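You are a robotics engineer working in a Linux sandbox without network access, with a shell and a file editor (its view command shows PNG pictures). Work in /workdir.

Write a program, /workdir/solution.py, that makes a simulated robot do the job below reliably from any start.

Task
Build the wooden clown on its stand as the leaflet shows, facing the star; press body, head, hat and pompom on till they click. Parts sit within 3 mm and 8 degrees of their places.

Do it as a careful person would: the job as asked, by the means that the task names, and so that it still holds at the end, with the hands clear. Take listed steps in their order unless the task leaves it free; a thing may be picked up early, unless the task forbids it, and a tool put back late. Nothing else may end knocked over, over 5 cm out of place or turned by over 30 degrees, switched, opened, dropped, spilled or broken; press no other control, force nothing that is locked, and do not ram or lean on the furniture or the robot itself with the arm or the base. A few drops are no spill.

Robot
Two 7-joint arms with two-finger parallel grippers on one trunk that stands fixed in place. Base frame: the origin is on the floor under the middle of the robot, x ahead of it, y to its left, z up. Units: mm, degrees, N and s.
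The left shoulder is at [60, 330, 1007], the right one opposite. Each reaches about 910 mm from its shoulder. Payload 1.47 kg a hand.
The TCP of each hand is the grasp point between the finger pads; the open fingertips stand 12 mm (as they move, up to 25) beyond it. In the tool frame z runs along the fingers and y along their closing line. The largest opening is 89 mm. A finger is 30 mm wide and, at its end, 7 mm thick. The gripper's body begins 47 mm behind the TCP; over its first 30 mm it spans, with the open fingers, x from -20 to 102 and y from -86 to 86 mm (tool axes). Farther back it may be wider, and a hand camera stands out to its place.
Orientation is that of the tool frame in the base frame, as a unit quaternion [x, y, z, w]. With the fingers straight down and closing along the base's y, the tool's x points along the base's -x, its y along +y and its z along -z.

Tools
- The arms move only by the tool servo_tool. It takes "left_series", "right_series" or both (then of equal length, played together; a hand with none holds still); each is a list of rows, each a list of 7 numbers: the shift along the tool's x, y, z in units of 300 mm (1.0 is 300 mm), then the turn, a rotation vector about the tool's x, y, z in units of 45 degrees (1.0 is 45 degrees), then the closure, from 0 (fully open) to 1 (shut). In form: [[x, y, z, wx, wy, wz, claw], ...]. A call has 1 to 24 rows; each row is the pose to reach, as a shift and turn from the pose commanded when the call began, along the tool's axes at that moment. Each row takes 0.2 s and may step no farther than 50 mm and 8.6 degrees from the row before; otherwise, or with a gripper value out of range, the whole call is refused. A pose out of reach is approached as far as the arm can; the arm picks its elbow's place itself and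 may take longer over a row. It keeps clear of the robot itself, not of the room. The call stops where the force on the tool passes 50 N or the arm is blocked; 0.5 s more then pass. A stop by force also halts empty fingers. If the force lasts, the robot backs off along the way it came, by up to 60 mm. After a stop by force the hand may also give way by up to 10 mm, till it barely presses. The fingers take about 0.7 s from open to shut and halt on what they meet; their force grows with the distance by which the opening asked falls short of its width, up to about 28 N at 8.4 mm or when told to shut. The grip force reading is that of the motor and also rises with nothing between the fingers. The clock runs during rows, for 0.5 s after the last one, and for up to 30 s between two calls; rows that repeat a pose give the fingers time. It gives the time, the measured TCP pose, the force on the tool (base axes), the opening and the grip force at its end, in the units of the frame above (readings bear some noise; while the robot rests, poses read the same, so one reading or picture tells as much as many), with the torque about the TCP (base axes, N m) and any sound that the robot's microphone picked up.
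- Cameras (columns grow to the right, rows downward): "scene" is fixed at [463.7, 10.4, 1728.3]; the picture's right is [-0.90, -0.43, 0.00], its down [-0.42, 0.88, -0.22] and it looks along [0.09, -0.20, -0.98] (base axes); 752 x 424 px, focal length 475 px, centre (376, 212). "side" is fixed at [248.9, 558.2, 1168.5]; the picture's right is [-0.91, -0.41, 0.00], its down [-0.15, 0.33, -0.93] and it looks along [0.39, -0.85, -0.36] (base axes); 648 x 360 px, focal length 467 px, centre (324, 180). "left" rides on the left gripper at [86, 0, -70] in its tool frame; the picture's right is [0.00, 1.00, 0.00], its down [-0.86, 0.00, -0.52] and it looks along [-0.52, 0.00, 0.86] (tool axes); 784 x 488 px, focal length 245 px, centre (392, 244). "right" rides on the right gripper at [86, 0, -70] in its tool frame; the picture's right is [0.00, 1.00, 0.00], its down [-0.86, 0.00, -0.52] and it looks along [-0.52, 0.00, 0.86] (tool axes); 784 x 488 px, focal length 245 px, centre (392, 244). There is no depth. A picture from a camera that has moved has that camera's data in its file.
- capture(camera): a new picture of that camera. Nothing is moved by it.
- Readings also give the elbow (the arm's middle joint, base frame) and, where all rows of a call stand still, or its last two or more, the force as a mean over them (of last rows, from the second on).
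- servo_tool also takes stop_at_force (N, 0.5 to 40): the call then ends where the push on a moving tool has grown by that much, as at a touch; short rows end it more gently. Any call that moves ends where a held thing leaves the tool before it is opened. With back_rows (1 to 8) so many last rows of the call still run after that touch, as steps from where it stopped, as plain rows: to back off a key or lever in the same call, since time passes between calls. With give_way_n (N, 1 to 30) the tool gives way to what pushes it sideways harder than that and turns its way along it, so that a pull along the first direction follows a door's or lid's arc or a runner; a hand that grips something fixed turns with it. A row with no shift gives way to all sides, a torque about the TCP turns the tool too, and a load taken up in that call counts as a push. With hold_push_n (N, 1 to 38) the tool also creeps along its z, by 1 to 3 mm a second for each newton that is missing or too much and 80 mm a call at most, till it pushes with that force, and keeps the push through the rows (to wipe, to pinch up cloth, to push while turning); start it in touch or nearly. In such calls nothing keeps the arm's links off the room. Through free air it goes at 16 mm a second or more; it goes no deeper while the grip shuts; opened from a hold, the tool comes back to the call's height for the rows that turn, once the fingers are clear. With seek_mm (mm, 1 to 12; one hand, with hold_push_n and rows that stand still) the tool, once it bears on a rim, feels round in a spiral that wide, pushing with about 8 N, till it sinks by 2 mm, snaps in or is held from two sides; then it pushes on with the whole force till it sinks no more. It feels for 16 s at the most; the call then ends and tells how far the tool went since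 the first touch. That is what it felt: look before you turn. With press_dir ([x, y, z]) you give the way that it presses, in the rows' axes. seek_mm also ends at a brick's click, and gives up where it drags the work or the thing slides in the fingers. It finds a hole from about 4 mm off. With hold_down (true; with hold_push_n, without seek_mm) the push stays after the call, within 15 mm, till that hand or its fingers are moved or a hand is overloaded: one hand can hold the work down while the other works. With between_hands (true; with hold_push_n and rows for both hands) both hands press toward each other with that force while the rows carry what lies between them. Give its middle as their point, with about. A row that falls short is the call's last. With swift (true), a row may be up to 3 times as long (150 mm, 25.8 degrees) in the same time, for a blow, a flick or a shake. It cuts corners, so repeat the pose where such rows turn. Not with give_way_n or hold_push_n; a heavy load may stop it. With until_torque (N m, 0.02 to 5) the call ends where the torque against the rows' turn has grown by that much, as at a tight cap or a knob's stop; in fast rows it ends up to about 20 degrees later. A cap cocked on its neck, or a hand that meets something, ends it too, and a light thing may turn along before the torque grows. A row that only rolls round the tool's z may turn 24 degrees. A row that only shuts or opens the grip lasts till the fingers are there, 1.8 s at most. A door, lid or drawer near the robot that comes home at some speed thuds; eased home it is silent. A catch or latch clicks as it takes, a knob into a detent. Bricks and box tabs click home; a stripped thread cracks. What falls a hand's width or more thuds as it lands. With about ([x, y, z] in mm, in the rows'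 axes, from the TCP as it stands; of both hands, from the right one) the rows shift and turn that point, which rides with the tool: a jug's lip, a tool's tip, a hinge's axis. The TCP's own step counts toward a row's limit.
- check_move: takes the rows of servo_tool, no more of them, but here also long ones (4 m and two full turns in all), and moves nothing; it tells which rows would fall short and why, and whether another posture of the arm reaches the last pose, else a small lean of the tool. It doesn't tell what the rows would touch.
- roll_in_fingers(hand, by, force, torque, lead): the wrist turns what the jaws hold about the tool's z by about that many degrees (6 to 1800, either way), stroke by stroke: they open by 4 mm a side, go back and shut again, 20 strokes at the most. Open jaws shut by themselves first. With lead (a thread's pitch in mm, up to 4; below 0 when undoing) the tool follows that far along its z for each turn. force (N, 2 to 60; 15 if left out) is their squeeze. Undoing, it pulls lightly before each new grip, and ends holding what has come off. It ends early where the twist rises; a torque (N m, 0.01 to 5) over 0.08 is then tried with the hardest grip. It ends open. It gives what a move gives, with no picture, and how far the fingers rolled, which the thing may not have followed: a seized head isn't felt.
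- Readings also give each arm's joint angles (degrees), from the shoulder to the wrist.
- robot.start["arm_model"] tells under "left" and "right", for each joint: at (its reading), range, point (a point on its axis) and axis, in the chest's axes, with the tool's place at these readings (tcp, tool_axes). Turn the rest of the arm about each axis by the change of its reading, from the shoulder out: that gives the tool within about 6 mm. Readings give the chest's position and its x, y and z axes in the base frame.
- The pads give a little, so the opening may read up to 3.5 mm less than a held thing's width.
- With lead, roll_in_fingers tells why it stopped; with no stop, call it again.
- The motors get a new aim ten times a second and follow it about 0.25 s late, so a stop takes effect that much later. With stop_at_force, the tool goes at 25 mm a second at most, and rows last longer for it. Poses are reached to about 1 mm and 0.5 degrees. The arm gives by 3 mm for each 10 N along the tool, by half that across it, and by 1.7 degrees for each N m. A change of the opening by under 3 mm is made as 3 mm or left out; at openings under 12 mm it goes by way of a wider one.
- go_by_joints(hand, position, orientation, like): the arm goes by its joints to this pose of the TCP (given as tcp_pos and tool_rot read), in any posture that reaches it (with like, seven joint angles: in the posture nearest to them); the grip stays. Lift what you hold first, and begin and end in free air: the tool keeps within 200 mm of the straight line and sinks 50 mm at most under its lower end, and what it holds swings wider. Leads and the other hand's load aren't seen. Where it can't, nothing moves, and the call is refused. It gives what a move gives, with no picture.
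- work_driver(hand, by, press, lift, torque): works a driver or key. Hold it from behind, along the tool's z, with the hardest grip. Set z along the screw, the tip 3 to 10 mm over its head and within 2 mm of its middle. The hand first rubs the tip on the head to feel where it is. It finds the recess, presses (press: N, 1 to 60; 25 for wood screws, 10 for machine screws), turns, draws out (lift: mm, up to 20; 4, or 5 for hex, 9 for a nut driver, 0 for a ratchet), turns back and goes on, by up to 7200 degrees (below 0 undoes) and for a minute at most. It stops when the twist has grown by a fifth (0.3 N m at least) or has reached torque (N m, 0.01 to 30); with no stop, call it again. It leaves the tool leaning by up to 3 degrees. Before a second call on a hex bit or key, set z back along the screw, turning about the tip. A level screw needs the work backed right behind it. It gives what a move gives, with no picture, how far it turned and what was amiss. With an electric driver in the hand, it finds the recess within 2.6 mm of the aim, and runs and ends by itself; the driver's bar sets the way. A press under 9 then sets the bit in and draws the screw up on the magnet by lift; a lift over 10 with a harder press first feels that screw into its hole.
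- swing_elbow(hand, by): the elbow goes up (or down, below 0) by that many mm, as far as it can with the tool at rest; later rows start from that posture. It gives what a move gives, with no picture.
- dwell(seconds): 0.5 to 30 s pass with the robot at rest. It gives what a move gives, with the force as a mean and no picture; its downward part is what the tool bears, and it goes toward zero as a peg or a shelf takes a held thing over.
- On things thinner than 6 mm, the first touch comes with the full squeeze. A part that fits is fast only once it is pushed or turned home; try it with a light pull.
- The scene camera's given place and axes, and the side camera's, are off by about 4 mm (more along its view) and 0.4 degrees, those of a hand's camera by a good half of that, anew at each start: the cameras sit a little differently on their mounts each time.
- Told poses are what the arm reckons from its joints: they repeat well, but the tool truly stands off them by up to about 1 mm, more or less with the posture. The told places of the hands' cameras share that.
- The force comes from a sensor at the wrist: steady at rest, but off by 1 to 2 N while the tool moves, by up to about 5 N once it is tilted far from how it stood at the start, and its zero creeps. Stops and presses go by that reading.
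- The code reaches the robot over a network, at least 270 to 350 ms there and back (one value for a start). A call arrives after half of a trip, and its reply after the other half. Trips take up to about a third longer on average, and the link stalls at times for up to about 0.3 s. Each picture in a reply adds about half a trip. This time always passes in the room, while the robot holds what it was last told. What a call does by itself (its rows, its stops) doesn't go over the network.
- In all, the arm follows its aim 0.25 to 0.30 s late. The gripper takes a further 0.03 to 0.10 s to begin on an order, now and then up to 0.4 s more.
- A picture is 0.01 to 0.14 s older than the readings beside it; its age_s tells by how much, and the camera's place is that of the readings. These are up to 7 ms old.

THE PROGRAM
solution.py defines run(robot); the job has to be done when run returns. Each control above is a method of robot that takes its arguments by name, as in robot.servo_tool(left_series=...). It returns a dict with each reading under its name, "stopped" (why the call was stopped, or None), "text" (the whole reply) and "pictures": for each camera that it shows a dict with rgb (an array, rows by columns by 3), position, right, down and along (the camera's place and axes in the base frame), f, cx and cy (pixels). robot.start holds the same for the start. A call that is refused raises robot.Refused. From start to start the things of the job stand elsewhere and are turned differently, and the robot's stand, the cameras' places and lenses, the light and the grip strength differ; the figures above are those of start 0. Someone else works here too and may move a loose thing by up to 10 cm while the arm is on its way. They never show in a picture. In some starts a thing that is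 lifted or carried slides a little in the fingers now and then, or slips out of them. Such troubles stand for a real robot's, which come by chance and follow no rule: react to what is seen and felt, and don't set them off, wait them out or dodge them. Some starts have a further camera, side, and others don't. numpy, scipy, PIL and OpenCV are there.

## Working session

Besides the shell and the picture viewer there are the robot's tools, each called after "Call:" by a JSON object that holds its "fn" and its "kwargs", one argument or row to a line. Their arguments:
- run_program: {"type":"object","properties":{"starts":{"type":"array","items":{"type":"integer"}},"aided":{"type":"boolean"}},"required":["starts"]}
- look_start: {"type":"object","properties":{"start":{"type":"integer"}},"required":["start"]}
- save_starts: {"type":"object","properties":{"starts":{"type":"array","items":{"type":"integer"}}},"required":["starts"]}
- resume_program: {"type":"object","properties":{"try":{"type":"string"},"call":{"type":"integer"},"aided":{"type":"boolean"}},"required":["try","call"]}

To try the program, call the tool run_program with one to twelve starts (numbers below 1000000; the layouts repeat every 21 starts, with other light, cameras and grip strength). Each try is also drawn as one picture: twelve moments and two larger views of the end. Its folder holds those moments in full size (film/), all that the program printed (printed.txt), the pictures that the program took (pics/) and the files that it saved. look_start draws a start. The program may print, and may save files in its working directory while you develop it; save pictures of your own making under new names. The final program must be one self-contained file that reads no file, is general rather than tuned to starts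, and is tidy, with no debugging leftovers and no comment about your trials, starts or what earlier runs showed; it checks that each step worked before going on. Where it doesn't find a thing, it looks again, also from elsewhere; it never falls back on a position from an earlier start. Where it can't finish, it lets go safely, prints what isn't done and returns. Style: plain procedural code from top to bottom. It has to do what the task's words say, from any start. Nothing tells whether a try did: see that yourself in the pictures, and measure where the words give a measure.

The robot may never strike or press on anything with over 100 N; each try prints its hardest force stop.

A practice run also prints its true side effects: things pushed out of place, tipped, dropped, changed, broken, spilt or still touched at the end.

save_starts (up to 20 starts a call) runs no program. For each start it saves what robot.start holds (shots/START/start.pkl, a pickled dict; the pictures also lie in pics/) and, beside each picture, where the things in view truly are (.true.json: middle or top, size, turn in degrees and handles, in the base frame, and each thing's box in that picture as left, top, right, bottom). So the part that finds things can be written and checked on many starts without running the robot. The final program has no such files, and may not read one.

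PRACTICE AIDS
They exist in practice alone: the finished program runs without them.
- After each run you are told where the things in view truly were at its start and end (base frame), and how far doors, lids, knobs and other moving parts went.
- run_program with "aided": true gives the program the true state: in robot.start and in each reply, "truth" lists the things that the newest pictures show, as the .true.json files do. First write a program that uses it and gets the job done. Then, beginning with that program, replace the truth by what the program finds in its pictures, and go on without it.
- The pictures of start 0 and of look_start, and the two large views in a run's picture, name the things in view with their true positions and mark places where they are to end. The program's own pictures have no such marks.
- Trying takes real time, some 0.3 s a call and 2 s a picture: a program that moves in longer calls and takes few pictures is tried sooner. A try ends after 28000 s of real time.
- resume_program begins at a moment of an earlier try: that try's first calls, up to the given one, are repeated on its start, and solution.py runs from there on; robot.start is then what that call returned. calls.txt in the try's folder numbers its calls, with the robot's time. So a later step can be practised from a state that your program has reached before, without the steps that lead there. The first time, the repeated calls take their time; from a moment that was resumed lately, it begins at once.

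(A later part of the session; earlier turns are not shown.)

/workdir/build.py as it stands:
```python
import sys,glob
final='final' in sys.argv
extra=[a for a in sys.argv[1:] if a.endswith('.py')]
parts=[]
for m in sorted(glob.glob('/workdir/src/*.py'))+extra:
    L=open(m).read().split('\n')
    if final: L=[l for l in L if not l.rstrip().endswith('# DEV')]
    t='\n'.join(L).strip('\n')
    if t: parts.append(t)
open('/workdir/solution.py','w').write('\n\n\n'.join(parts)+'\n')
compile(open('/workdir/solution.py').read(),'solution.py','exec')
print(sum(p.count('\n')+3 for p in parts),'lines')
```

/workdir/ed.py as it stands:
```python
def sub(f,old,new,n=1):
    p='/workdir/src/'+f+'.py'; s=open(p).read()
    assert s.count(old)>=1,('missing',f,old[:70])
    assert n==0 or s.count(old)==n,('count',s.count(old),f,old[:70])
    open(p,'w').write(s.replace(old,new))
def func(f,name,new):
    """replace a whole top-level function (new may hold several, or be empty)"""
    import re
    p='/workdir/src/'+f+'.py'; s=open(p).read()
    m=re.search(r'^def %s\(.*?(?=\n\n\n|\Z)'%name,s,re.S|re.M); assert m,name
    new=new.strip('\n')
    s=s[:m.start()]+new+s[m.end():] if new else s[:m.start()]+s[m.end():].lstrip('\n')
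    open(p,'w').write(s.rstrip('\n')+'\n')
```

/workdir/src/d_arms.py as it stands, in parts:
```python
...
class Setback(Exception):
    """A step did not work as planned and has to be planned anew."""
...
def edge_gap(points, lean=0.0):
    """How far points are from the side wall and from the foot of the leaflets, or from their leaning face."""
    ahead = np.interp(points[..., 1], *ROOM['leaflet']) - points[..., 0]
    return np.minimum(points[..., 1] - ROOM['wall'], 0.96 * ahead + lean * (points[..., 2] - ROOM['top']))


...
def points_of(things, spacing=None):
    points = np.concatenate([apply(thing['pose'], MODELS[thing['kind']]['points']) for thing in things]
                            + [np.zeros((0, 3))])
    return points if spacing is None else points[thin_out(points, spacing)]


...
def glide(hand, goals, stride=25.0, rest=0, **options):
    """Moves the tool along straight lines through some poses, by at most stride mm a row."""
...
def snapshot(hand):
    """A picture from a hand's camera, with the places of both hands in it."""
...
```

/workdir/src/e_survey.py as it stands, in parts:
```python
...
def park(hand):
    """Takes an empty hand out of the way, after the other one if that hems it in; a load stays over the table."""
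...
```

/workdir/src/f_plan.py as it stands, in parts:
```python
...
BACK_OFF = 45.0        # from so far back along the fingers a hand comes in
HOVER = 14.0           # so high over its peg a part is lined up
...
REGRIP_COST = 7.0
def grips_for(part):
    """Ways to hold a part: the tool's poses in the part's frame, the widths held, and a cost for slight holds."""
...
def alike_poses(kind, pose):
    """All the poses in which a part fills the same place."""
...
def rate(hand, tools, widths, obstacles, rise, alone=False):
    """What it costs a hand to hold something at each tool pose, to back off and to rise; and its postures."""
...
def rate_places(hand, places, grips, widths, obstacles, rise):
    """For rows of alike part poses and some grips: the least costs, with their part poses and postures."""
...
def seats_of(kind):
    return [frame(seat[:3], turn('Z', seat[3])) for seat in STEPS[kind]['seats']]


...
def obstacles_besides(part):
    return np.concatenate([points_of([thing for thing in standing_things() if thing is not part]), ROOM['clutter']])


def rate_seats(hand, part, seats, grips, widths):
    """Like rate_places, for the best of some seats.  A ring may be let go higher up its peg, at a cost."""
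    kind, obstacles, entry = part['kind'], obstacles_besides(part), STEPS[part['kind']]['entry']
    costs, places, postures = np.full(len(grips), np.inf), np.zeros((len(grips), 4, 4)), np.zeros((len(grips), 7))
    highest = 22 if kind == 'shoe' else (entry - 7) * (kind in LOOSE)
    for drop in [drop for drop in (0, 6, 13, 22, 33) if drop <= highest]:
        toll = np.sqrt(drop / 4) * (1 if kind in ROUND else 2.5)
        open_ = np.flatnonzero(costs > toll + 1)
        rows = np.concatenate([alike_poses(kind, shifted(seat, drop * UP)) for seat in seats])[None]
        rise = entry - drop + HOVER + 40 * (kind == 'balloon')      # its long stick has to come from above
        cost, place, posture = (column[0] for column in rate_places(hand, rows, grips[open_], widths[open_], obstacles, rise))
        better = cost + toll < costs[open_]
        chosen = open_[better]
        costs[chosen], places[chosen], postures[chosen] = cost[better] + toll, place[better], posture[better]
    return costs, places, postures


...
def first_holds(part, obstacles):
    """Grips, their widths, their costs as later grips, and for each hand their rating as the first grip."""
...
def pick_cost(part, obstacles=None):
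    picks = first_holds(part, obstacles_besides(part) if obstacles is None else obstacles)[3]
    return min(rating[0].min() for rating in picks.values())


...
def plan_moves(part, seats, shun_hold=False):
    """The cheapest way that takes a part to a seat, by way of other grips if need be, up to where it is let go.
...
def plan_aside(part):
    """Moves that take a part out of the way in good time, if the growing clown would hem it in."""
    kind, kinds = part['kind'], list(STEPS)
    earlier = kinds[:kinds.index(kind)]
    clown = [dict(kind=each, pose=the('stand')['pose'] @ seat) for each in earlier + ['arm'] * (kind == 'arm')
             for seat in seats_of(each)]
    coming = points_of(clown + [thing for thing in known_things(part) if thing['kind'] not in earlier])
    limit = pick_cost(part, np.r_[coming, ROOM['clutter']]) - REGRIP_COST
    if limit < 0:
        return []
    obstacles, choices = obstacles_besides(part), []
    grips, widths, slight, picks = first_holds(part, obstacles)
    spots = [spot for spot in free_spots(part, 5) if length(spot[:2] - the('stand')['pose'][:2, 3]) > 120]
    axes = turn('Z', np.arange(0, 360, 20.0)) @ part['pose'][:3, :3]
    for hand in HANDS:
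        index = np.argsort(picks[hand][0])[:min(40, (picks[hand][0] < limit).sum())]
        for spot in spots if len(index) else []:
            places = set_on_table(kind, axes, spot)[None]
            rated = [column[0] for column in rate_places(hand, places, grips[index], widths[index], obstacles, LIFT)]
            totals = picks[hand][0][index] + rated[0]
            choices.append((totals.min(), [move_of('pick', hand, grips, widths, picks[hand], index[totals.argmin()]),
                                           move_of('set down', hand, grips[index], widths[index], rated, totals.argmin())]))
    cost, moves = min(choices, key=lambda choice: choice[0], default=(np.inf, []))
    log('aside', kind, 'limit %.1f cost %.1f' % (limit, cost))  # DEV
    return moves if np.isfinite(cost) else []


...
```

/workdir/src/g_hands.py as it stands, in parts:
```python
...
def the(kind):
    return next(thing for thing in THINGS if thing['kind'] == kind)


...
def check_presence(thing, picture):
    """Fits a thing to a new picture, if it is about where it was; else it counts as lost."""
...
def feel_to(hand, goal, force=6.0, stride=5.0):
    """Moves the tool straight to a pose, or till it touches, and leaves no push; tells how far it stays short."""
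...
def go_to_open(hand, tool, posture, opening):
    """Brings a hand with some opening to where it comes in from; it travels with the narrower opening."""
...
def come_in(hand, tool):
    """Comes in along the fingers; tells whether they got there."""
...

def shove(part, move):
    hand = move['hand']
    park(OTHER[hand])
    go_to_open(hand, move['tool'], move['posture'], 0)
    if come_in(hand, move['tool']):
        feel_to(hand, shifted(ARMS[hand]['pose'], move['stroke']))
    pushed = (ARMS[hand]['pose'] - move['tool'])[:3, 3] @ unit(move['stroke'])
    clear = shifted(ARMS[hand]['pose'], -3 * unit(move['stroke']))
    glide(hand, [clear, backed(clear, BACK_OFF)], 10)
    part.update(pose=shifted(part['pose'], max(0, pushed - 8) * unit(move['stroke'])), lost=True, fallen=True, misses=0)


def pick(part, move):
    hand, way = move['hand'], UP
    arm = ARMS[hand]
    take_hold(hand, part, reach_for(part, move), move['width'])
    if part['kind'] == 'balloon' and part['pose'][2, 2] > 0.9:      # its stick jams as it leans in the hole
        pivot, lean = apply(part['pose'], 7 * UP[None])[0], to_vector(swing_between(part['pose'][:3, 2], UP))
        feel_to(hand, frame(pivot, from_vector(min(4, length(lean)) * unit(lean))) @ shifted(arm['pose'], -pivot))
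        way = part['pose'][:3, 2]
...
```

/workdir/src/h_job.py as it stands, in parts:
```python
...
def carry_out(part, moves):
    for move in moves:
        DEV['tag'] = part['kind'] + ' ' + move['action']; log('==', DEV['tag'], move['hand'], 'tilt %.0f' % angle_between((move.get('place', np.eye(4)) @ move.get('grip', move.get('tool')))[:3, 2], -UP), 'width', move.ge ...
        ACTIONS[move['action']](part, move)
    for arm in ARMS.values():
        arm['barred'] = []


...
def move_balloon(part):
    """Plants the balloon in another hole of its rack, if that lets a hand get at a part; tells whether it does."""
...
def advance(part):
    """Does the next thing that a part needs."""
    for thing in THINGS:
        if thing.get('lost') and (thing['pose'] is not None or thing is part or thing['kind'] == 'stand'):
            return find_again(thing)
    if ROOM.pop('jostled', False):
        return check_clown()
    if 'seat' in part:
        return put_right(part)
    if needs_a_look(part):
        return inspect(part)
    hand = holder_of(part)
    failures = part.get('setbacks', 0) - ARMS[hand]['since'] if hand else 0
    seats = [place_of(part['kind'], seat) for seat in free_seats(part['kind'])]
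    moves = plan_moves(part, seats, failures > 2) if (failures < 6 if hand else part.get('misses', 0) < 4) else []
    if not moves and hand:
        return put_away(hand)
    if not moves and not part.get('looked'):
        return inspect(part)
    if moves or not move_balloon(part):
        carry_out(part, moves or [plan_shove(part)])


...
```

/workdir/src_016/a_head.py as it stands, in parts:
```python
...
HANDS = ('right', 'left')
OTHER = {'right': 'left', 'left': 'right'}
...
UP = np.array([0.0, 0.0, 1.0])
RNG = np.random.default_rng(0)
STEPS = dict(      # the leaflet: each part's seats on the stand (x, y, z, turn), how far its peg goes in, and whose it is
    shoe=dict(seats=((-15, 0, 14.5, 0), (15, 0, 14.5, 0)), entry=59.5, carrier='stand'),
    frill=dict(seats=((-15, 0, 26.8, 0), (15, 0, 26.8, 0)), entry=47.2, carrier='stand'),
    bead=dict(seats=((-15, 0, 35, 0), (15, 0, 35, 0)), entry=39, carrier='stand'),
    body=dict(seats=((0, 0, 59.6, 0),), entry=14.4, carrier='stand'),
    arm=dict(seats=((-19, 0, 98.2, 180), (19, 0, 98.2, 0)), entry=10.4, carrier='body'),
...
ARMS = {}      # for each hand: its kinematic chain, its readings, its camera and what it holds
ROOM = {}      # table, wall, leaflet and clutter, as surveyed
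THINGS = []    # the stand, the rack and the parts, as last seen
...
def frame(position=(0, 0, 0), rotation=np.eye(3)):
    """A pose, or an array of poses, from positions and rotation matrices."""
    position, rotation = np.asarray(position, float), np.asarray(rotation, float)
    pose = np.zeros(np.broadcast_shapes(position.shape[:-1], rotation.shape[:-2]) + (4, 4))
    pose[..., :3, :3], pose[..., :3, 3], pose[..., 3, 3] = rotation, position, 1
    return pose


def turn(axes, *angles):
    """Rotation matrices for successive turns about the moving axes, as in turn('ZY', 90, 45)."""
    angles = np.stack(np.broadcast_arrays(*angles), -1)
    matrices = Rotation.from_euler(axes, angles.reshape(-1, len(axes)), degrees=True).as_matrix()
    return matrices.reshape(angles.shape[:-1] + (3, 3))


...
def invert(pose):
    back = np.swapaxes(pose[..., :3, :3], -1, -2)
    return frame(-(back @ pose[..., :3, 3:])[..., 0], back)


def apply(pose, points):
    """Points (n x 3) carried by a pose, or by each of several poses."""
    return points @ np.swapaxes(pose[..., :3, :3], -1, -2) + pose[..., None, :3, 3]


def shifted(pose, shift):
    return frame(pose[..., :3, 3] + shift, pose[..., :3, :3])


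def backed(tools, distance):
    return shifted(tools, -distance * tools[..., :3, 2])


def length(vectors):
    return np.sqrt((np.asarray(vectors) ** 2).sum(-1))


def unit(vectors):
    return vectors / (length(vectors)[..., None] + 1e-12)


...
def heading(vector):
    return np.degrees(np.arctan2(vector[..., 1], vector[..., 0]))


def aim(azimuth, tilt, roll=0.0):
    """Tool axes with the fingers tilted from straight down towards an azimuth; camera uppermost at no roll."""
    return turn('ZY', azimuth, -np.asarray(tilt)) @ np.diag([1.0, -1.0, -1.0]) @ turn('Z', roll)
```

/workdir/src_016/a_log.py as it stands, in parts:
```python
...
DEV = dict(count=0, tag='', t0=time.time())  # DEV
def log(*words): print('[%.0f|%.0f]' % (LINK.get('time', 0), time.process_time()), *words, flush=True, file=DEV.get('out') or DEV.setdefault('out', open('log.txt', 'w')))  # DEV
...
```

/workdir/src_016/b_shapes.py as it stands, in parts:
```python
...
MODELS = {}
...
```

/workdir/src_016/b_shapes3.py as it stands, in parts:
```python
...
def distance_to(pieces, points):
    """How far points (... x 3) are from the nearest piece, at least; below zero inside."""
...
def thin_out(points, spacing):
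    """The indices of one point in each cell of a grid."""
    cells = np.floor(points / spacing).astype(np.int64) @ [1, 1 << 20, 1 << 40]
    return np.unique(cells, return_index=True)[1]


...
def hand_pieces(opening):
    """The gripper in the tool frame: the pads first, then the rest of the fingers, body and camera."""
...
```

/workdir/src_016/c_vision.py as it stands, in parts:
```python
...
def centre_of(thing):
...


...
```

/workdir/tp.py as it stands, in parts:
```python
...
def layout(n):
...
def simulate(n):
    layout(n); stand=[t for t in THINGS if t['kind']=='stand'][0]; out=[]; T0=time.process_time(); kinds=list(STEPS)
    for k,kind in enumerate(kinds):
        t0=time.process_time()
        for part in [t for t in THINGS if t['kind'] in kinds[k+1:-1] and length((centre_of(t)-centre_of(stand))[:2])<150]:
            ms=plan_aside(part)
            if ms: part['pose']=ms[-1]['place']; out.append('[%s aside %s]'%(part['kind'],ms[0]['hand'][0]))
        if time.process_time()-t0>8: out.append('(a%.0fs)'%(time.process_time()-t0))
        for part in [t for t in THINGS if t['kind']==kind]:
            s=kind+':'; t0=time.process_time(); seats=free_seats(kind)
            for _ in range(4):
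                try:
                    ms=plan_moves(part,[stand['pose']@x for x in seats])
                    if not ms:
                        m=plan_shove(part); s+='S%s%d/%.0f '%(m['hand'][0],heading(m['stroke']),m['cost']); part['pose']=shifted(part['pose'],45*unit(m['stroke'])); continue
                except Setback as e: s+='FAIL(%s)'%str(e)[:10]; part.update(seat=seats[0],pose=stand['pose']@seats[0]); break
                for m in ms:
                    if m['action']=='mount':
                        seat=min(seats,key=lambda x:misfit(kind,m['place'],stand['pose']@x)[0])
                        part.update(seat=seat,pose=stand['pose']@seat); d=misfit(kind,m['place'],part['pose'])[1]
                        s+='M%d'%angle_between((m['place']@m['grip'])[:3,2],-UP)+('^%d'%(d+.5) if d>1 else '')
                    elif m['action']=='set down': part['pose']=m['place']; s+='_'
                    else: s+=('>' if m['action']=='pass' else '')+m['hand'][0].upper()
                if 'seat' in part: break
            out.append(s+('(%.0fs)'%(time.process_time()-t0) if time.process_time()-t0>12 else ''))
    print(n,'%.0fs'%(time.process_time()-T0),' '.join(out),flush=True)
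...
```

```bash
cd /workdir && cat > e.py <<'EOF'
from ed import *
func('f_plan','plan_shove','''def shoving_tools(own, way, count=1200):
    """Poses of the shut fingers for moving a part (its points) some way: behind it, or on it if it is low.

    Also gives how far each is behind the part, and a cost for glancing pushes.
    """
    middle, bottom, top = own.mean(0), own[:, 2].min(), own[:, 2].max()
    axes = aim(RNG.uniform(-110, 110, count), RNG.uniform(0, 65, count), RNG.choice(4, count) * 90 + RNG.normal(0, 5, count))
    on_top = RNG.random(count) < 0.4 * (top - bottom < 18)
    behind, aside = RNG.uniform((5, -12), (25, 12), (count, 2)).T * ~on_top
    rear = middle + np.c_[-behind - ((middle - own) @ way).max(), aside] @ [way, np.cross(UP, way)]
    rear[:, 2] = bottom
    crest = own[own[:, 2] > top - 1.5]
    crest = crest[length(crest - middle).argmin()]
    corners = np.concatenate([piece['corners'] for piece in hand_pieces(0)[:2]]) @ np.swapaxes(axes, 1, 2)
    lowest = corners[..., 2:] < corners[..., 2:].min(1, keepdims=True) + 1.5
    tools = frame(np.where(on_top[:, None], crest, rear) + 3 * UP - (corners * lowest).sum(1) / lowest.sum(1), axes)
    costs = np.where(on_top, 3, 3 * (1 - np.abs(way @ axes[:, :, :2]).max(1)) + np.abs(aside) / 5)
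    return tools, behind, np.where(on_top | (axes[:, :, 2] @ way > -0.5), costs + RNG.random(count), np.inf)


def plan_shove(part, coming):
    """The best shove, as a list of one move or none, that frees a hemmed-in part of some coming obstacles."""
    model, start, own = MODELS[part['kind']], part['pose'], points_of([part])
    obstacles, strokes, choices = obstacles_besides(part), np.arange(0, 76, 5.0), []
    near = obstacles[length(obstacles - centre_of(part)) < model['radius'] + 90]
    for way in turn('Z', np.arange(0, 360, 30.0) + heading(the('stand')['pose'][:3, 0]))[:, :, 0]:
        gaps = distance_to(model['core'], apply(invert(shifted(start, strokes[:, None] * way)), near)).min(1, initial=20)
        ends = own[::10] + strokes[:, None, None] * way
        free = (gaps > min(gaps[0], 2) - 2) & (edge_gap(ends).min(1) > min(25, edge_gap(own).min() - 1))
        stroke = strokes[np.minimum.accumulate(free & (ends[..., 0].min(1) > ROOM['front'] + 45))].max(initial=0)
        if stroke < 25:
            continue
        tools, behind, slight = shoving_tools(own, way)
        pushes, shut, moves = (stroke + np.maximum(0, behind - 8))[:, None] * way, np.zeros(len(tools)), []
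        for hand in HANDS:
            costs, postures = rate(hand, tools, shut, np.r_[obstacles, own], 0)
            costs += slight
            for share in (0.25, 0.5, 0.75, 1):
                live = np.isfinite(costs)
                costs[live] += rate(hand, shifted(tools, share * pushes)[live], shut[live], obstacles, 0)[0] / 4
            i = costs.argmin()
            moves.append(dict(action='shove', cost=costs[i], hand=hand, tool=tools[i], posture=postures[i],
                              stroke=pushes[i], on_top=behind[i] == 0))
        move = min(moves, key=lambda move: move['cost'])
        if np.isfinite(move['cost']):
            pushed = dict(part, pose=shifted(start, stroke * way))
            move['cost'] += 2 * min(15, pick_cost(pushed, coming)) - length(centre_of(pushed) - centre_of(the('stand'))) / 8
            choices.append(move)
            log('shove', heading(way).round(), stroke, move['hand'], 'on top' * int(move['on_top']), 'cost %.1f' % move['cost'])  # DEV
    return sorted(choices, key=lambda move: move['cost'])[:1]
''')
func('g_hands','shove','''def shove(part, move):
    """Pushes a part along with the shut fingers, or drags it along under their tips."""
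    hand, way = move['hand'], unit(move['stroke'])
    arm = ARMS[hand]
    park(OTHER[hand])
    go_to_open(hand, move['tool'], move['posture'], 0)
    check_presence(part, snapshot(hand))
    arrived = come_in(hand, move['tool'])
    if arrived and move['on_top']:
        feel_to(hand, shifted(arm['pose'], -7 * UP), 3, 2)
        glide(hand, [arm['pose']] * 3 + [shifted(arm['pose'], move['stroke'])], 4, hold_push_n=7,
              press_dir=(-arm['pose'][2, :3]).tolist())
    elif arrived:
        feel_to(hand, shifted(arm['pose'], move['stroke']))
    pushed = (arm['pose'] - move['tool'])[:3, 3] @ way
    clear = shifted(arm['pose'], 6 * UP if move['on_top'] else -3 * way)
    glide(hand, [clear, backed(clear, BACK_OFF)], 10)
    part.update(pose=shifted(part['pose'], max(0, pushed - 8) * way), lost=True, fallen=True, misses=0)
''')
sub('h_job', """    if moves or not move_balloon(part):
        carry_out(part, moves or [plan_shove(part)])
""", """    moves = moves or plan_shove(part, obstacles_besides(part)) * (part.get('shoves', 0) % 3 < 2)
    if not moves and not move_balloon(part):
        raise Setback('no hand gets at the %s' % part['kind'])
    carry_out(part, moves)
""")
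EOF
./py e.py; cat > e.py <<'EOF'
exec(open('tp.py').read().split("if __name__")[0])
layout(11)
DEV['out']=sys.stdout
arm=[t for t in THINGS if t['kind']=='arm' and centre_of(t)[0]>700][0]
stand=the('stand'); keep_=list(THINGS)
built=[t for t in keep_ if t['kind'] in ('stand','rack','balloon','pompom','head')]+[dict(kind=k,pose=stand['pose']@s) for k in ('shoe','frill','bead','body') for s in seats_of(k)]
def sh(tag):
    t=time.time(); print(tag)
    for m in plan_shove(arm,points_of(built)): print(m['tool'][:3,2],m['tool'][:3,3],m['stroke'],time.time()-t)
sh('start')
THINGS[:]=built+[arm]; sh('built')
EOF
./py e.py
```

```text
start
[0|3] shove -90.0 75.0 right on top cost -6.3
[0|5] shove -60.0 70.0 right on top cost -7.8
[0|8] shove -30.0 40.0 right on top cost -5.4
[0|10] shove 0.0 35.0 right on top cost -4.8
[0|12] shove 30.0 45.0 left on top cost -4.6
[0|14] shove 60.0 45.0 right  cost 17.1
[0|17] shove 90.0 45.0 right  cost 22.9
[ 0.33  0.55 -0.76] [763.31 -52.26 785.37] [ 35.05 -60.59  -0.  ] 17.430796146392822
built
[0|21] shove -90.0 75.0 right on top cost -5.6
[0|23] shove -60.0 70.0 right on top cost -6.9
[0|26] shove -30.0 40.0 right on top cost 2.6
[0|28] shove 0.0 35.0 right on top cost -4.0
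[0|30] shove 30.0 45.0 right on top cost -3.5
[0|32] shove 60.0 75.0 right on top cost 7.5
[ 0.21  0.84 -0.5 ] [760.83 -61.44 782.3 ] [ 35.05 -60.59  -0.  ] 17.102638244628906
```

```bash
cd /workdir && cat > e.py <<'EOF'
from ed import *
sub('h_job', """    moves = moves or plan_shove(part, obstacles_besides(part)) * (part.get('shoves', 0) % 3 < 2)
    if not moves and not move_balloon(part):
        raise""", """    if not moves:
        moves = plan_shove(part, obstacles_besides(part))
        if not (moves and moves[0]['frees'] and part.get('shoves', 0) < 2) and move_balloon(part):
            return
    if not moves:
        raise""")
sub('f_plan', """            move['cost'] += 2 * min(15, pick_cost(pushed, coming)) - length(centre_of(pushed) - centre_of(the('stand'))) / 8
""", """            cost, apart = pick_cost(pushed, coming), length(centre_of(pushed) - centre_of(the('stand')))
            move.update(cost=move['cost'] + 2 * min(15, cost) - apart / 8, frees=np.isfinite(cost))
""")
sub('g_hands', "max(0, pushed - 8) * way), lost=True, fallen=True, misses=0)", "max(0, pushed - 8) * way), lost=True, fallen=True, misses=0,\n                shoves=part.get('shoves', 0) + 1)")
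sub('f_plan', """    limit = pick_cost(part, np.r_[coming, ROOM['clutter']]) - REGRIP_COST
""", """    coming = np.concatenate([coming, ROOM['clutter']])
    limit = pick_cost(part, coming) - REGRIP_COST
""")
sub('f_plan', """    return moves if np.isfinite(cost) else []
""", """    if np.isfinite(cost):
        return moves
    return [move for move in plan_shove(part, coming) if move['frees']] if limit > 3 else []
""")
EOF
./py e.py; cat > e.py <<'EOF'
exec(open('tp.py').read().split("if __name__")[0])
layout(17)
st=the('stand'); print(centre_of(st),heading(st['pose'][:3,0]),centre_of(the('balloon')))
for k in list(STEPS)[:-1]:
    for t,s in zip([t for t in THINGS if t['kind']==k],seats_of(k)): t.update(pose=st['pose']@s,seat=s)
b=the('balloon')
g,w,s,p=first_holds(b,obstacles_besides(b))
seat=st['pose']@seats_of('balloon')[0]
for rise in (26,40,66):
  for h in HANDS:
    c,pl,po=(x[0] for x in rate_places(h,alike_poses('balloon',seat)[None],g,w,obstacles_besides(b),rise))
    for i in np.argsort(c)[:5]:
        if np.isfinite(c[i]): T=pl[i]@g[i]; print(rise,h,'%.1f'%c[i],w[i],'at',(T[:3,3]-seat[:3,3]),'z',T[:3,2],'x',T[:3,0],'pick',[round(p[k][0][i],1) for k in HANDS])
EOF
./py e.py
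```

```text
[699.92 -45.13 750.08] -89.99999999999999 [723.01 116.99 823.7 ]
26 right 0.3 4.9 at [ -4.97 -18.56  46.86] z [ 0.22  0.84 -0.5 ] x [0.13 0.48 0.87] pick [np.float64(1.1), np.float64(0.8)]
26 right 0.5 4.9 at [ -4.93 -18.39  41.82] z [ 0.25  0.93 -0.26] x [0.07 0.25 0.97] pick [np.float64(inf), np.float64(1.0)]
26 right 0.5 4.9 at [ -4.64 -17.32  49.81] z [ 0.25  0.93 -0.26] x [0.07 0.25 0.97] pick [np.float64(inf), np.float64(0.9)]
26 right 0.8 4.9 at [ -3.14 -11.73  48.25] z [ 0.25  0.93 -0.26] x [0.07 0.25 0.97] pick [np.float64(inf), np.float64(0.6)]
26 right 2.0 4.9 at [  0.   -16.08  54.28] z [ 0.    0.87 -0.5 ] x [0.   0.5  0.87] pick [np.float64(0.9), np.float64(0.7)]
26 left 4.4 4.9 at [-16.64  -9.61  46.86] z [ 0.75  0.43 -0.5 ] x [0.43 0.25 0.87] pick [np.float64(1.1), np.float64(0.8)]
40 right 1.7 4.9 at [ -4.93 -18.39  41.82] z [ 0.25  0.93 -0.26] x [0.07 0.25 0.97] pick [np.float64(inf), np.float64(1.0)]
40 right 2.0 4.9 at [  0.   -19.21  46.86] z [ 0.    0.87 -0.5 ] x [0.   0.5  0.87] pick [np.float64(1.1), np.float64(0.8)]
40 right 3.5 4.9 at [  0.   -17.94  49.81] z [ 0.    0.97 -0.26] x [0.   0.26 0.97] pick [np.float64(inf), np.float64(0.9)]
40 right 4.0 4.9 at [  0.   -17.94  68.81] z [ 0.    0.97 -0.26] x [0.   0.26 0.97] pick [np.float64(inf), np.float64(0.9)]
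40 right 4.1 4.9 at [  0.   -19.04  60.82] z [ 0.    0.97 -0.26] x [0.   0.26 0.97] pick [np.float64(inf), np.float64(0.8)]
66 right 4.0 4.9 at [  0.   -17.94  68.81] z [ 0.    0.97 -0.26] x [0.   0.26 0.97] pick [np.float64(inf), np.float64(0.9)]
66 right 4.1 4.9 at [  0.   -19.04  60.82] z [ 0.    0.97 -0.26] x [0.   0.26 0.97] pick [np.float64(inf), np.float64(0.8)]
66 right 4.3 4.9 at [  0.   -17.94  49.81] z [ 0.    0.97 -0.26] x [0.   0.26 0.97] pick [np.float64(inf), np.float64(0.9)]
```

```bash
cd /workdir && cat > e.py <<'EOF'
from ed import *
func('f_plan','rate_places','''def rate_places(hand, places, grips, widths, obstacles, rise, load=None):
    """For rows of alike part poses and some grips: the least costs, with their part poses and postures.

    It costs more if the points of a load can't be brought in along the fingers.
    """
    tools = places[:, None] @ grips[None, :, None]
    shape, tools = tools.shape[:3], tools.reshape(-1, 4, 4)
    costs, postures = rate(hand, tools, np.broadcast_to(widths[:, None], shape).ravel(), obstacles, rise)
    live = np.isfinite(costs)
    if load is not None and live.any():
        swept = load - tools[live, None, None, :3, 2] * np.arange(10, 61, 10)[:, None, None]
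        costs[live] += 6 * (KDTree(obstacles).query(swept, distance_upper_bound=6)[0].min((1, 2)) < 6)
    costs = costs.reshape(shape)
    row, grip, best = np.arange(len(places))[:, None], np.arange(len(grips)), costs.argmin(2)
    return costs.min(2), places[row, best], postures.reshape(shape + (7,))[row, grip, best]
''')
sub('f_plan', """        rise = entry - drop + HOVER + 40 * (kind == 'balloon')      # its long stick has to come from above
        cost, place, posture = (column[0] for column in rate_places(hand, rows, grips[open_], widths[open_], obstacles, rise))""",
"""        rated = rate_places(hand, rows, grips[open_], widths[open_], obstacles, entry - drop + HOVER, stick)
        cost, place, posture = (column[0] for column in rated)""")
sub('f_plan', """    highest = 22 if""", """    stick = seats[0][:3, 3] + np.arange(entry + HOVER, 125, 6)[:, None] * UP if kind == 'balloon' else None
    highest = 22 if""")
EOF
./py e.py; sed -i 's/m=plan_shove(part); s+=/m=plan_shove(part,obstacles_besides(part))\n                        if not m: raise Setback("none")\n                        m=m[0]; s+=/; s/if ms: part\[.pose.\]=ms\[-1\]\[.place.\]; out.append(.\[%s aside %s\].%(part\[.kind.\],ms\[0\]\[.hand.\]\[0\]))/if ms: part["pose"]=ms[-1]["place"] if "place" in ms[-1] else shifted(part["pose"],ms[0]["stroke"]); out.append("[%s %s %s]"%(part["kind"],ms[-1]["action"],ms[0]["hand"][0]))/' tp.py;  (./py tp.py 11,17,18,19,0,1 > /tmp/t1.txt 2>&1 &  ./py tp.py 10,2,3,4,5,6,8,9 > /tmp/t2.txt 2>&1; wait); cat /tmp/t1.txt /tmp/t2.txt
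```

```text
Still running in the background as job /tmp/bash_jobs.1000/ba2ecd674328 (pid 8477).
```

```bash
cat /tmp/t1.txt /tmp/t2.txt
```

```text
11 91s [arm shove r] (a25s) shoe:RM0 shoe:RM0 frill:RM14 frill:RM14 bead:RM15 bead:RM15 body:R>LM29(13s) arm:R>L>RM33 arm:L>RM30 ruff:RM45 head:R>LM29(13s) hair:RM44 hat:RM45 pompom:RM44 balloon:RM60
17 59s [arm set down r] shoe:RM0 shoe:RM0 frill:RM45 frill:LM60 bead:RM15 bead:RM45 body:R>LM30 arm:RM51 arm:R>LM30 ruff:RM45 head:R>LM30 hair:RM45 hat:RM45 pompom:LM60 balloon:RM60
18 97s shoe:RM0 shoe:L_RM0 frill:LM60 frill:RM15 bead:RM15 bead:RM15 body:R>LM30 arm:LM51 arm:Sr-66/-9 R>L>R>LM45(31s) ruff:RM45 head:R>LM30 hair:RM45 hat:RM45 pompom:RM45 balloon:RM45
19 39s shoe:R>L>RM15 shoe:R>L>RM30^6 frill:RM60 frill:RM45^6 bead:RM15 bead:RM45 body:R_LM30 arm:FAIL(none) arm:RM70 ruff:RM45 head:RM89 hair:RM45 hat:RM30 pompom:LM30 balloon:LM45
0 54s shoe:RM0 shoe:R_RM0 frill:RM14 frill:RM15 bead:RM14 bead:RM14 body:RM90 arm:RM72 arm:RM71 ruff:RM44 head:R>LM29 hair:RM44 hat:RM0 pompom:RM30 balloon:RM44
1 59s shoe:RM40 shoe:RM0 frill:RM15 frill:RM14 bead:RM15 bead:RM15 body:R>L_RM45 arm:R>LM34 arm:L>RM45 ruff:RM45 head:R_RM44(14s) hair:RM44 hat:RM0 pompom:RM45 balloon:RM45
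10 71s shoe:RM0 shoe:RM0 frill:RM59 frill:RM59 bead:RM14 bead:RM15 body:L>RM30 arm:L>RM30 arm:R>LM25 ruff:RM30 head:R_RM44(17s) hair:RM29 hat:RM0 pompom:RM44 balloon:RM59
2 67s shoe:RM0 shoe:RM0 frill:RM59 frill:RM0 bead:RM14 bead:RM45 body:R>LM44 arm:R>LM55 arm:L>R>L>RM16 ruff:RM44 head:R>LM29(13s) hair:RM44 hat:RM0 pompom:RM44 balloon:RM45
3 92s shoe:RM47 shoe:RM0 frill:RM60 frill:RM15 bead:RM14 bead:RM14 body:R>LM30 arm:Sr89/-26 LM85(31s) arm:L>RM75 ruff:RM44 head:R>L_RM44(13s) hair:RM45 hat:RM44 pompom:RM45 balloon:RM59
4 47s shoe:RM43 shoe:RM0 frill:RM59 frill:RM15 bead:LM14 bead:RM44 body:RM75 arm:R>LM17 arm:Sr22/-4 L>RM45(14s) ruff:RM44 head:RM90 hair:RM44 hat:RM0 pompom:RM59 balloon:RM45
5 100s shoe:RM0 shoe:RM44 frill:RM59 frill:RM60 bead:LM15 bead:RM14 body:R>LM15 arm:Sr-49/-8 Sr-109/-1 L>R>LM44(28s) arm:L>RM37 ruff:RM44 head:R>LM15 hair:LM45 hat:RM44 pompom:LM45 balloon:RM59
6 75s shoe:R_RM0 shoe:RM48 frill:RM14 frill:RM14 bead:RM14 bead:RM14 body:R_RM44 arm:R>LM40 arm:L>RM30 ruff:RM44 head:R>LM44(15s) hair:RM44 hat:RM44 pompom:RM44 balloon:RM45
8 108s (a17s) shoe:RM0 shoe:RM0 (a16s) frill:LM29^6 frill:LM29^6 [head set down r] (a20s) bead:RM14 bead:RM15 body:R>LM29 arm:RM65 arm:R>LM23 ruff:RM44 head:R>LM44 hair:LM44 hat:RM45 pompom:RM44 balloon:RM59
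9 80s shoe:RM0 shoe:RM0 frill:LM60 frill:RM14 bead:RM14 bead:RM14 body:R>LM30 arm:L>RM37 arm:L>RM31 ruff:RM44 head:L>RM29 hair:RM44 hat:RM44 pompom:RM44 balloon:RM59
```

```bash
cd /workdir && cat > e.py <<'EOF'
exec(open('tp.py').read().split("if __name__")[0])
for n in map(int,sys.argv[1].split(',')):
    layout(n)
    st=the('stand'); print(n,'stand',centre_of(st),heading(st['pose'][:3,0]).round(),'balloon',centre_of(the('balloon')),'leaflet',ROOM['leaflet'][1].min(),'wall',ROOM['wall'])
    for k in list(STEPS)[:4]:
        for t,s in zip([t for t in THINGS if t['kind']==k],seats_of(k)): t.update(pose=st['pose']@s,seat=s)
    for a in [t for t in THINGS if t['kind']=='arm']:
        g,w,s,p=first_holds(a,obstacles_besides(a))
        print('  arm',centre_of(a),'x',a['pose'][:3,0],'z',a['pose'][:3,2],'picks',[(np.isfinite(p[h][0]).sum(),p[h][0].min().round(1)) for h in HANDS],len(g))
        g,w,s=grips_for(a)
        for seat in seats_of('arm'):
            print('     seat',[(np.isfinite(c).sum(),c.min().round(1)) for c in [rate_seats(h,a,[st['pose']@seat],g,w)[0] for h in HANDS]],end='')
            print([' '.join(m['action'][:2]+m['hand'][0] for m in plan_moves(a,[st['pose']@seat])) for _ in range(2)])
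EOF
(./py e.py 19,3,18 > /tmp/t1.txt 2>&1 &  ./py e.py 4,5 > /tmp/t2.txt 2>&1; wait); cat /tmp/t1.txt /tmp/t2.txt | sed 's/np.int64//g; s/np.float64//g'
```

```text
Traceback (most recent call last):
  File "/workdir/e.py", line 4, in <module>
    st=the('stand'); print(n,'stand',centre_of(st),heading(st['pose'][:3,0]).round(),'balloon',centre_of(the('balloon')),'leaflet',ROOM['leaflet'][1].min(),'wall',ROOM['wall'])
                                                                                                                                   ^^^^^^^^^^^^^^^^^^^^^^
AttributeError: 'list' object has no attribute 'min'
4 stand [ 697.48 -104.76  750.08] 173.0 balloon [725.9   66.11 824.55] leaflet 858.0 wall -538.0
  arm [631.98 -37.37 747.83] x [ 0.28  0.96 -0.03] z [-0.78  0.21 -0.59] picks [((21), (1.2)), ((16), (1.2))] 4444
     seat [((197), (0.0)), ((103), (0.0))]['pir pal mol', 'pir pal mol']
     seat [((669), (0.0)), ((488), (0.0))]['pir pal mol', 'pir pal mol']
  arm [759.72  46.63 748.53] x [-1.   -0.08 -0.02] z [ 0.07 -0.76 -0.65] picks [((0), (inf)), ((1), (10.4))] 5046
     seat [((194), (0.0)), ((100), (0.0))]['pil par mor', '']
     seat [((687), (0.0)), ((510), (0.0))]['', '']
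5 stand [669.15 -18.12 750.01] -80.0 balloon [726.41 114.85 823.33] leaflet 856.0 wall -490.0
  arm [774.21  99.95 747.15] x [-0.99  0.13 -0.08] z [-0.16 -0.89  0.44] picks [((0), (inf)), ((0), (inf))] 4758
     seat [((300), (0.0)), ((616), (0.0))]['pil par mor', 'pil par mor']
     seat [((628), (0.0)), ((202), (0.0))]['', '']
  arm [566.74  53.18 747.41] x [-0.58  0.82 -0.04] z [-0.64 -0.48 -0.6 ] picks [((10), (2.1)), ((11), (1.7))] 4446
     seat [((307), (0.0)), ((606), (0.0))]['pil par mor', 'pil par mor']
     seat [((616), (0.0)), ((215), (0.0))]['pil par mor', 'pil par mor']
```

```bash
cd /workdir && sed -i "s/ROOM\['leaflet'\]\[1\].min()/np.min(ROOM['leaflet'][1])/" e.py && (./py e.py 19 > /tmp/t1.txt 2>&1 &  ./py e.py 3,18 > /tmp/t2.txt 2>&1; wait); cat /tmp/t1.txt /tmp/t2.txt | sed 's/np.int64//g; s/np.float64//g'
```

```text
19 stand [756.15   7.03 750.08] 45.0 balloon [723.01 116.99 823.7 ] leaflet 850.0 wall -483.0
  arm [846.74 160.62 748.31] x [-0.21  0.98  0.  ] z [ 0.68  0.14 -0.72] picks [((0), (inf)), ((0), (inf))] 5038
     seat [((563), (0.0)), ((356), (0.0))]['', '']
     seat [((85), (0.0)), ((124), (0.1))]['', '']
  arm [ 520.32 -235.52  748.72] x [ 0.63 -0.78  0.  ] z [-0.72 -0.58  0.39] picks [((70), (1.1)), ((10), (1.1))] 4394
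     seat [((526), (0.0)), ((380), (0.0))]['pir pal mol', 'pir pal mol']
     seat [((93), (0.0)), ((123), (0.1))]['pir mor', 'pir mor']
3 stand [699.91 -95.24 749.95] -90.0 balloon [726.55  65.26 823.58] leaflet 856.0 wall -538.0
  arm [608.17 100.38 746.74] x [ 0.99 -0.07 -0.08] z [-0.06 -0.99  0.08] picks [((0), (inf)), ((0), (inf))] 4933
     seat [((314), (0.0)), ((326), (0.0))]['', '']
     seat [((711), (0.0)), ((138), (0.0))]['', 'pir pal mol']
  arm [569.34 171.77 746.4 ] x [-0.46  0.88 -0.08] z [-0.82 -0.39  0.42] picks [((13), (4.8)), ((16), (5.2))] 4787
     seat [((315), (0.0)), ((330), (0.0))]['pir pal mol', 'pil par mor']
     seat [((716), (0.0)), ((136), (0.0))]['pil par mor', 'pil par mor']
18 stand [671.91  -6.12 750.08] -96.0 balloon [723.01 116.99 823.7 ] leaflet 850.0 wall -483.0
  arm [649.27 217.52 748.75] x [-0.98  0.19  0.  ] z [-0.18 -0.9   0.39] picks [((3), (2.7)), ((56), (1.1))] 4452
     seat [((250), (0.0)), ((510), (0.0))]['pil par mor', 'pil par mor']
     seat [((764), (0.0)), ((268), (0.0))]['pil mol', 'pil mol']
  arm [758.16  -0.39 748.75] x [ 0.95 -0.31  0.  ] z [0.28 0.88 0.39] picks [((0), (inf)), ((3), (6.5))] 4831
     seat [((250), (0.0)), ((510), (0.0))]['pil par pal mol', 'pir pal mol']
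     seat [((764), (0.0)), ((268), (0.0))]['pil mol', 'pil mol']
```

```bash
cd /workdir && ./py build.py && cp -r src src_017 && ls shots/19/pics; ./py - <<'EOF'
from PIL import Image
im=Image.open('/workdir/shots/19/pics/000_scene.png'); im.resize((1504,848),Image.LANCZOS).save('/tmp/a.png')
EOF
```

```text
2802 lines
000_left.json
000_left.png
000_left.true.json
000_right.json
000_right.png
000_right.true.json
000_scene.json
000_scene.png
000_scene.true.json
000_side.json
000_side.png
000_side.true.json
```

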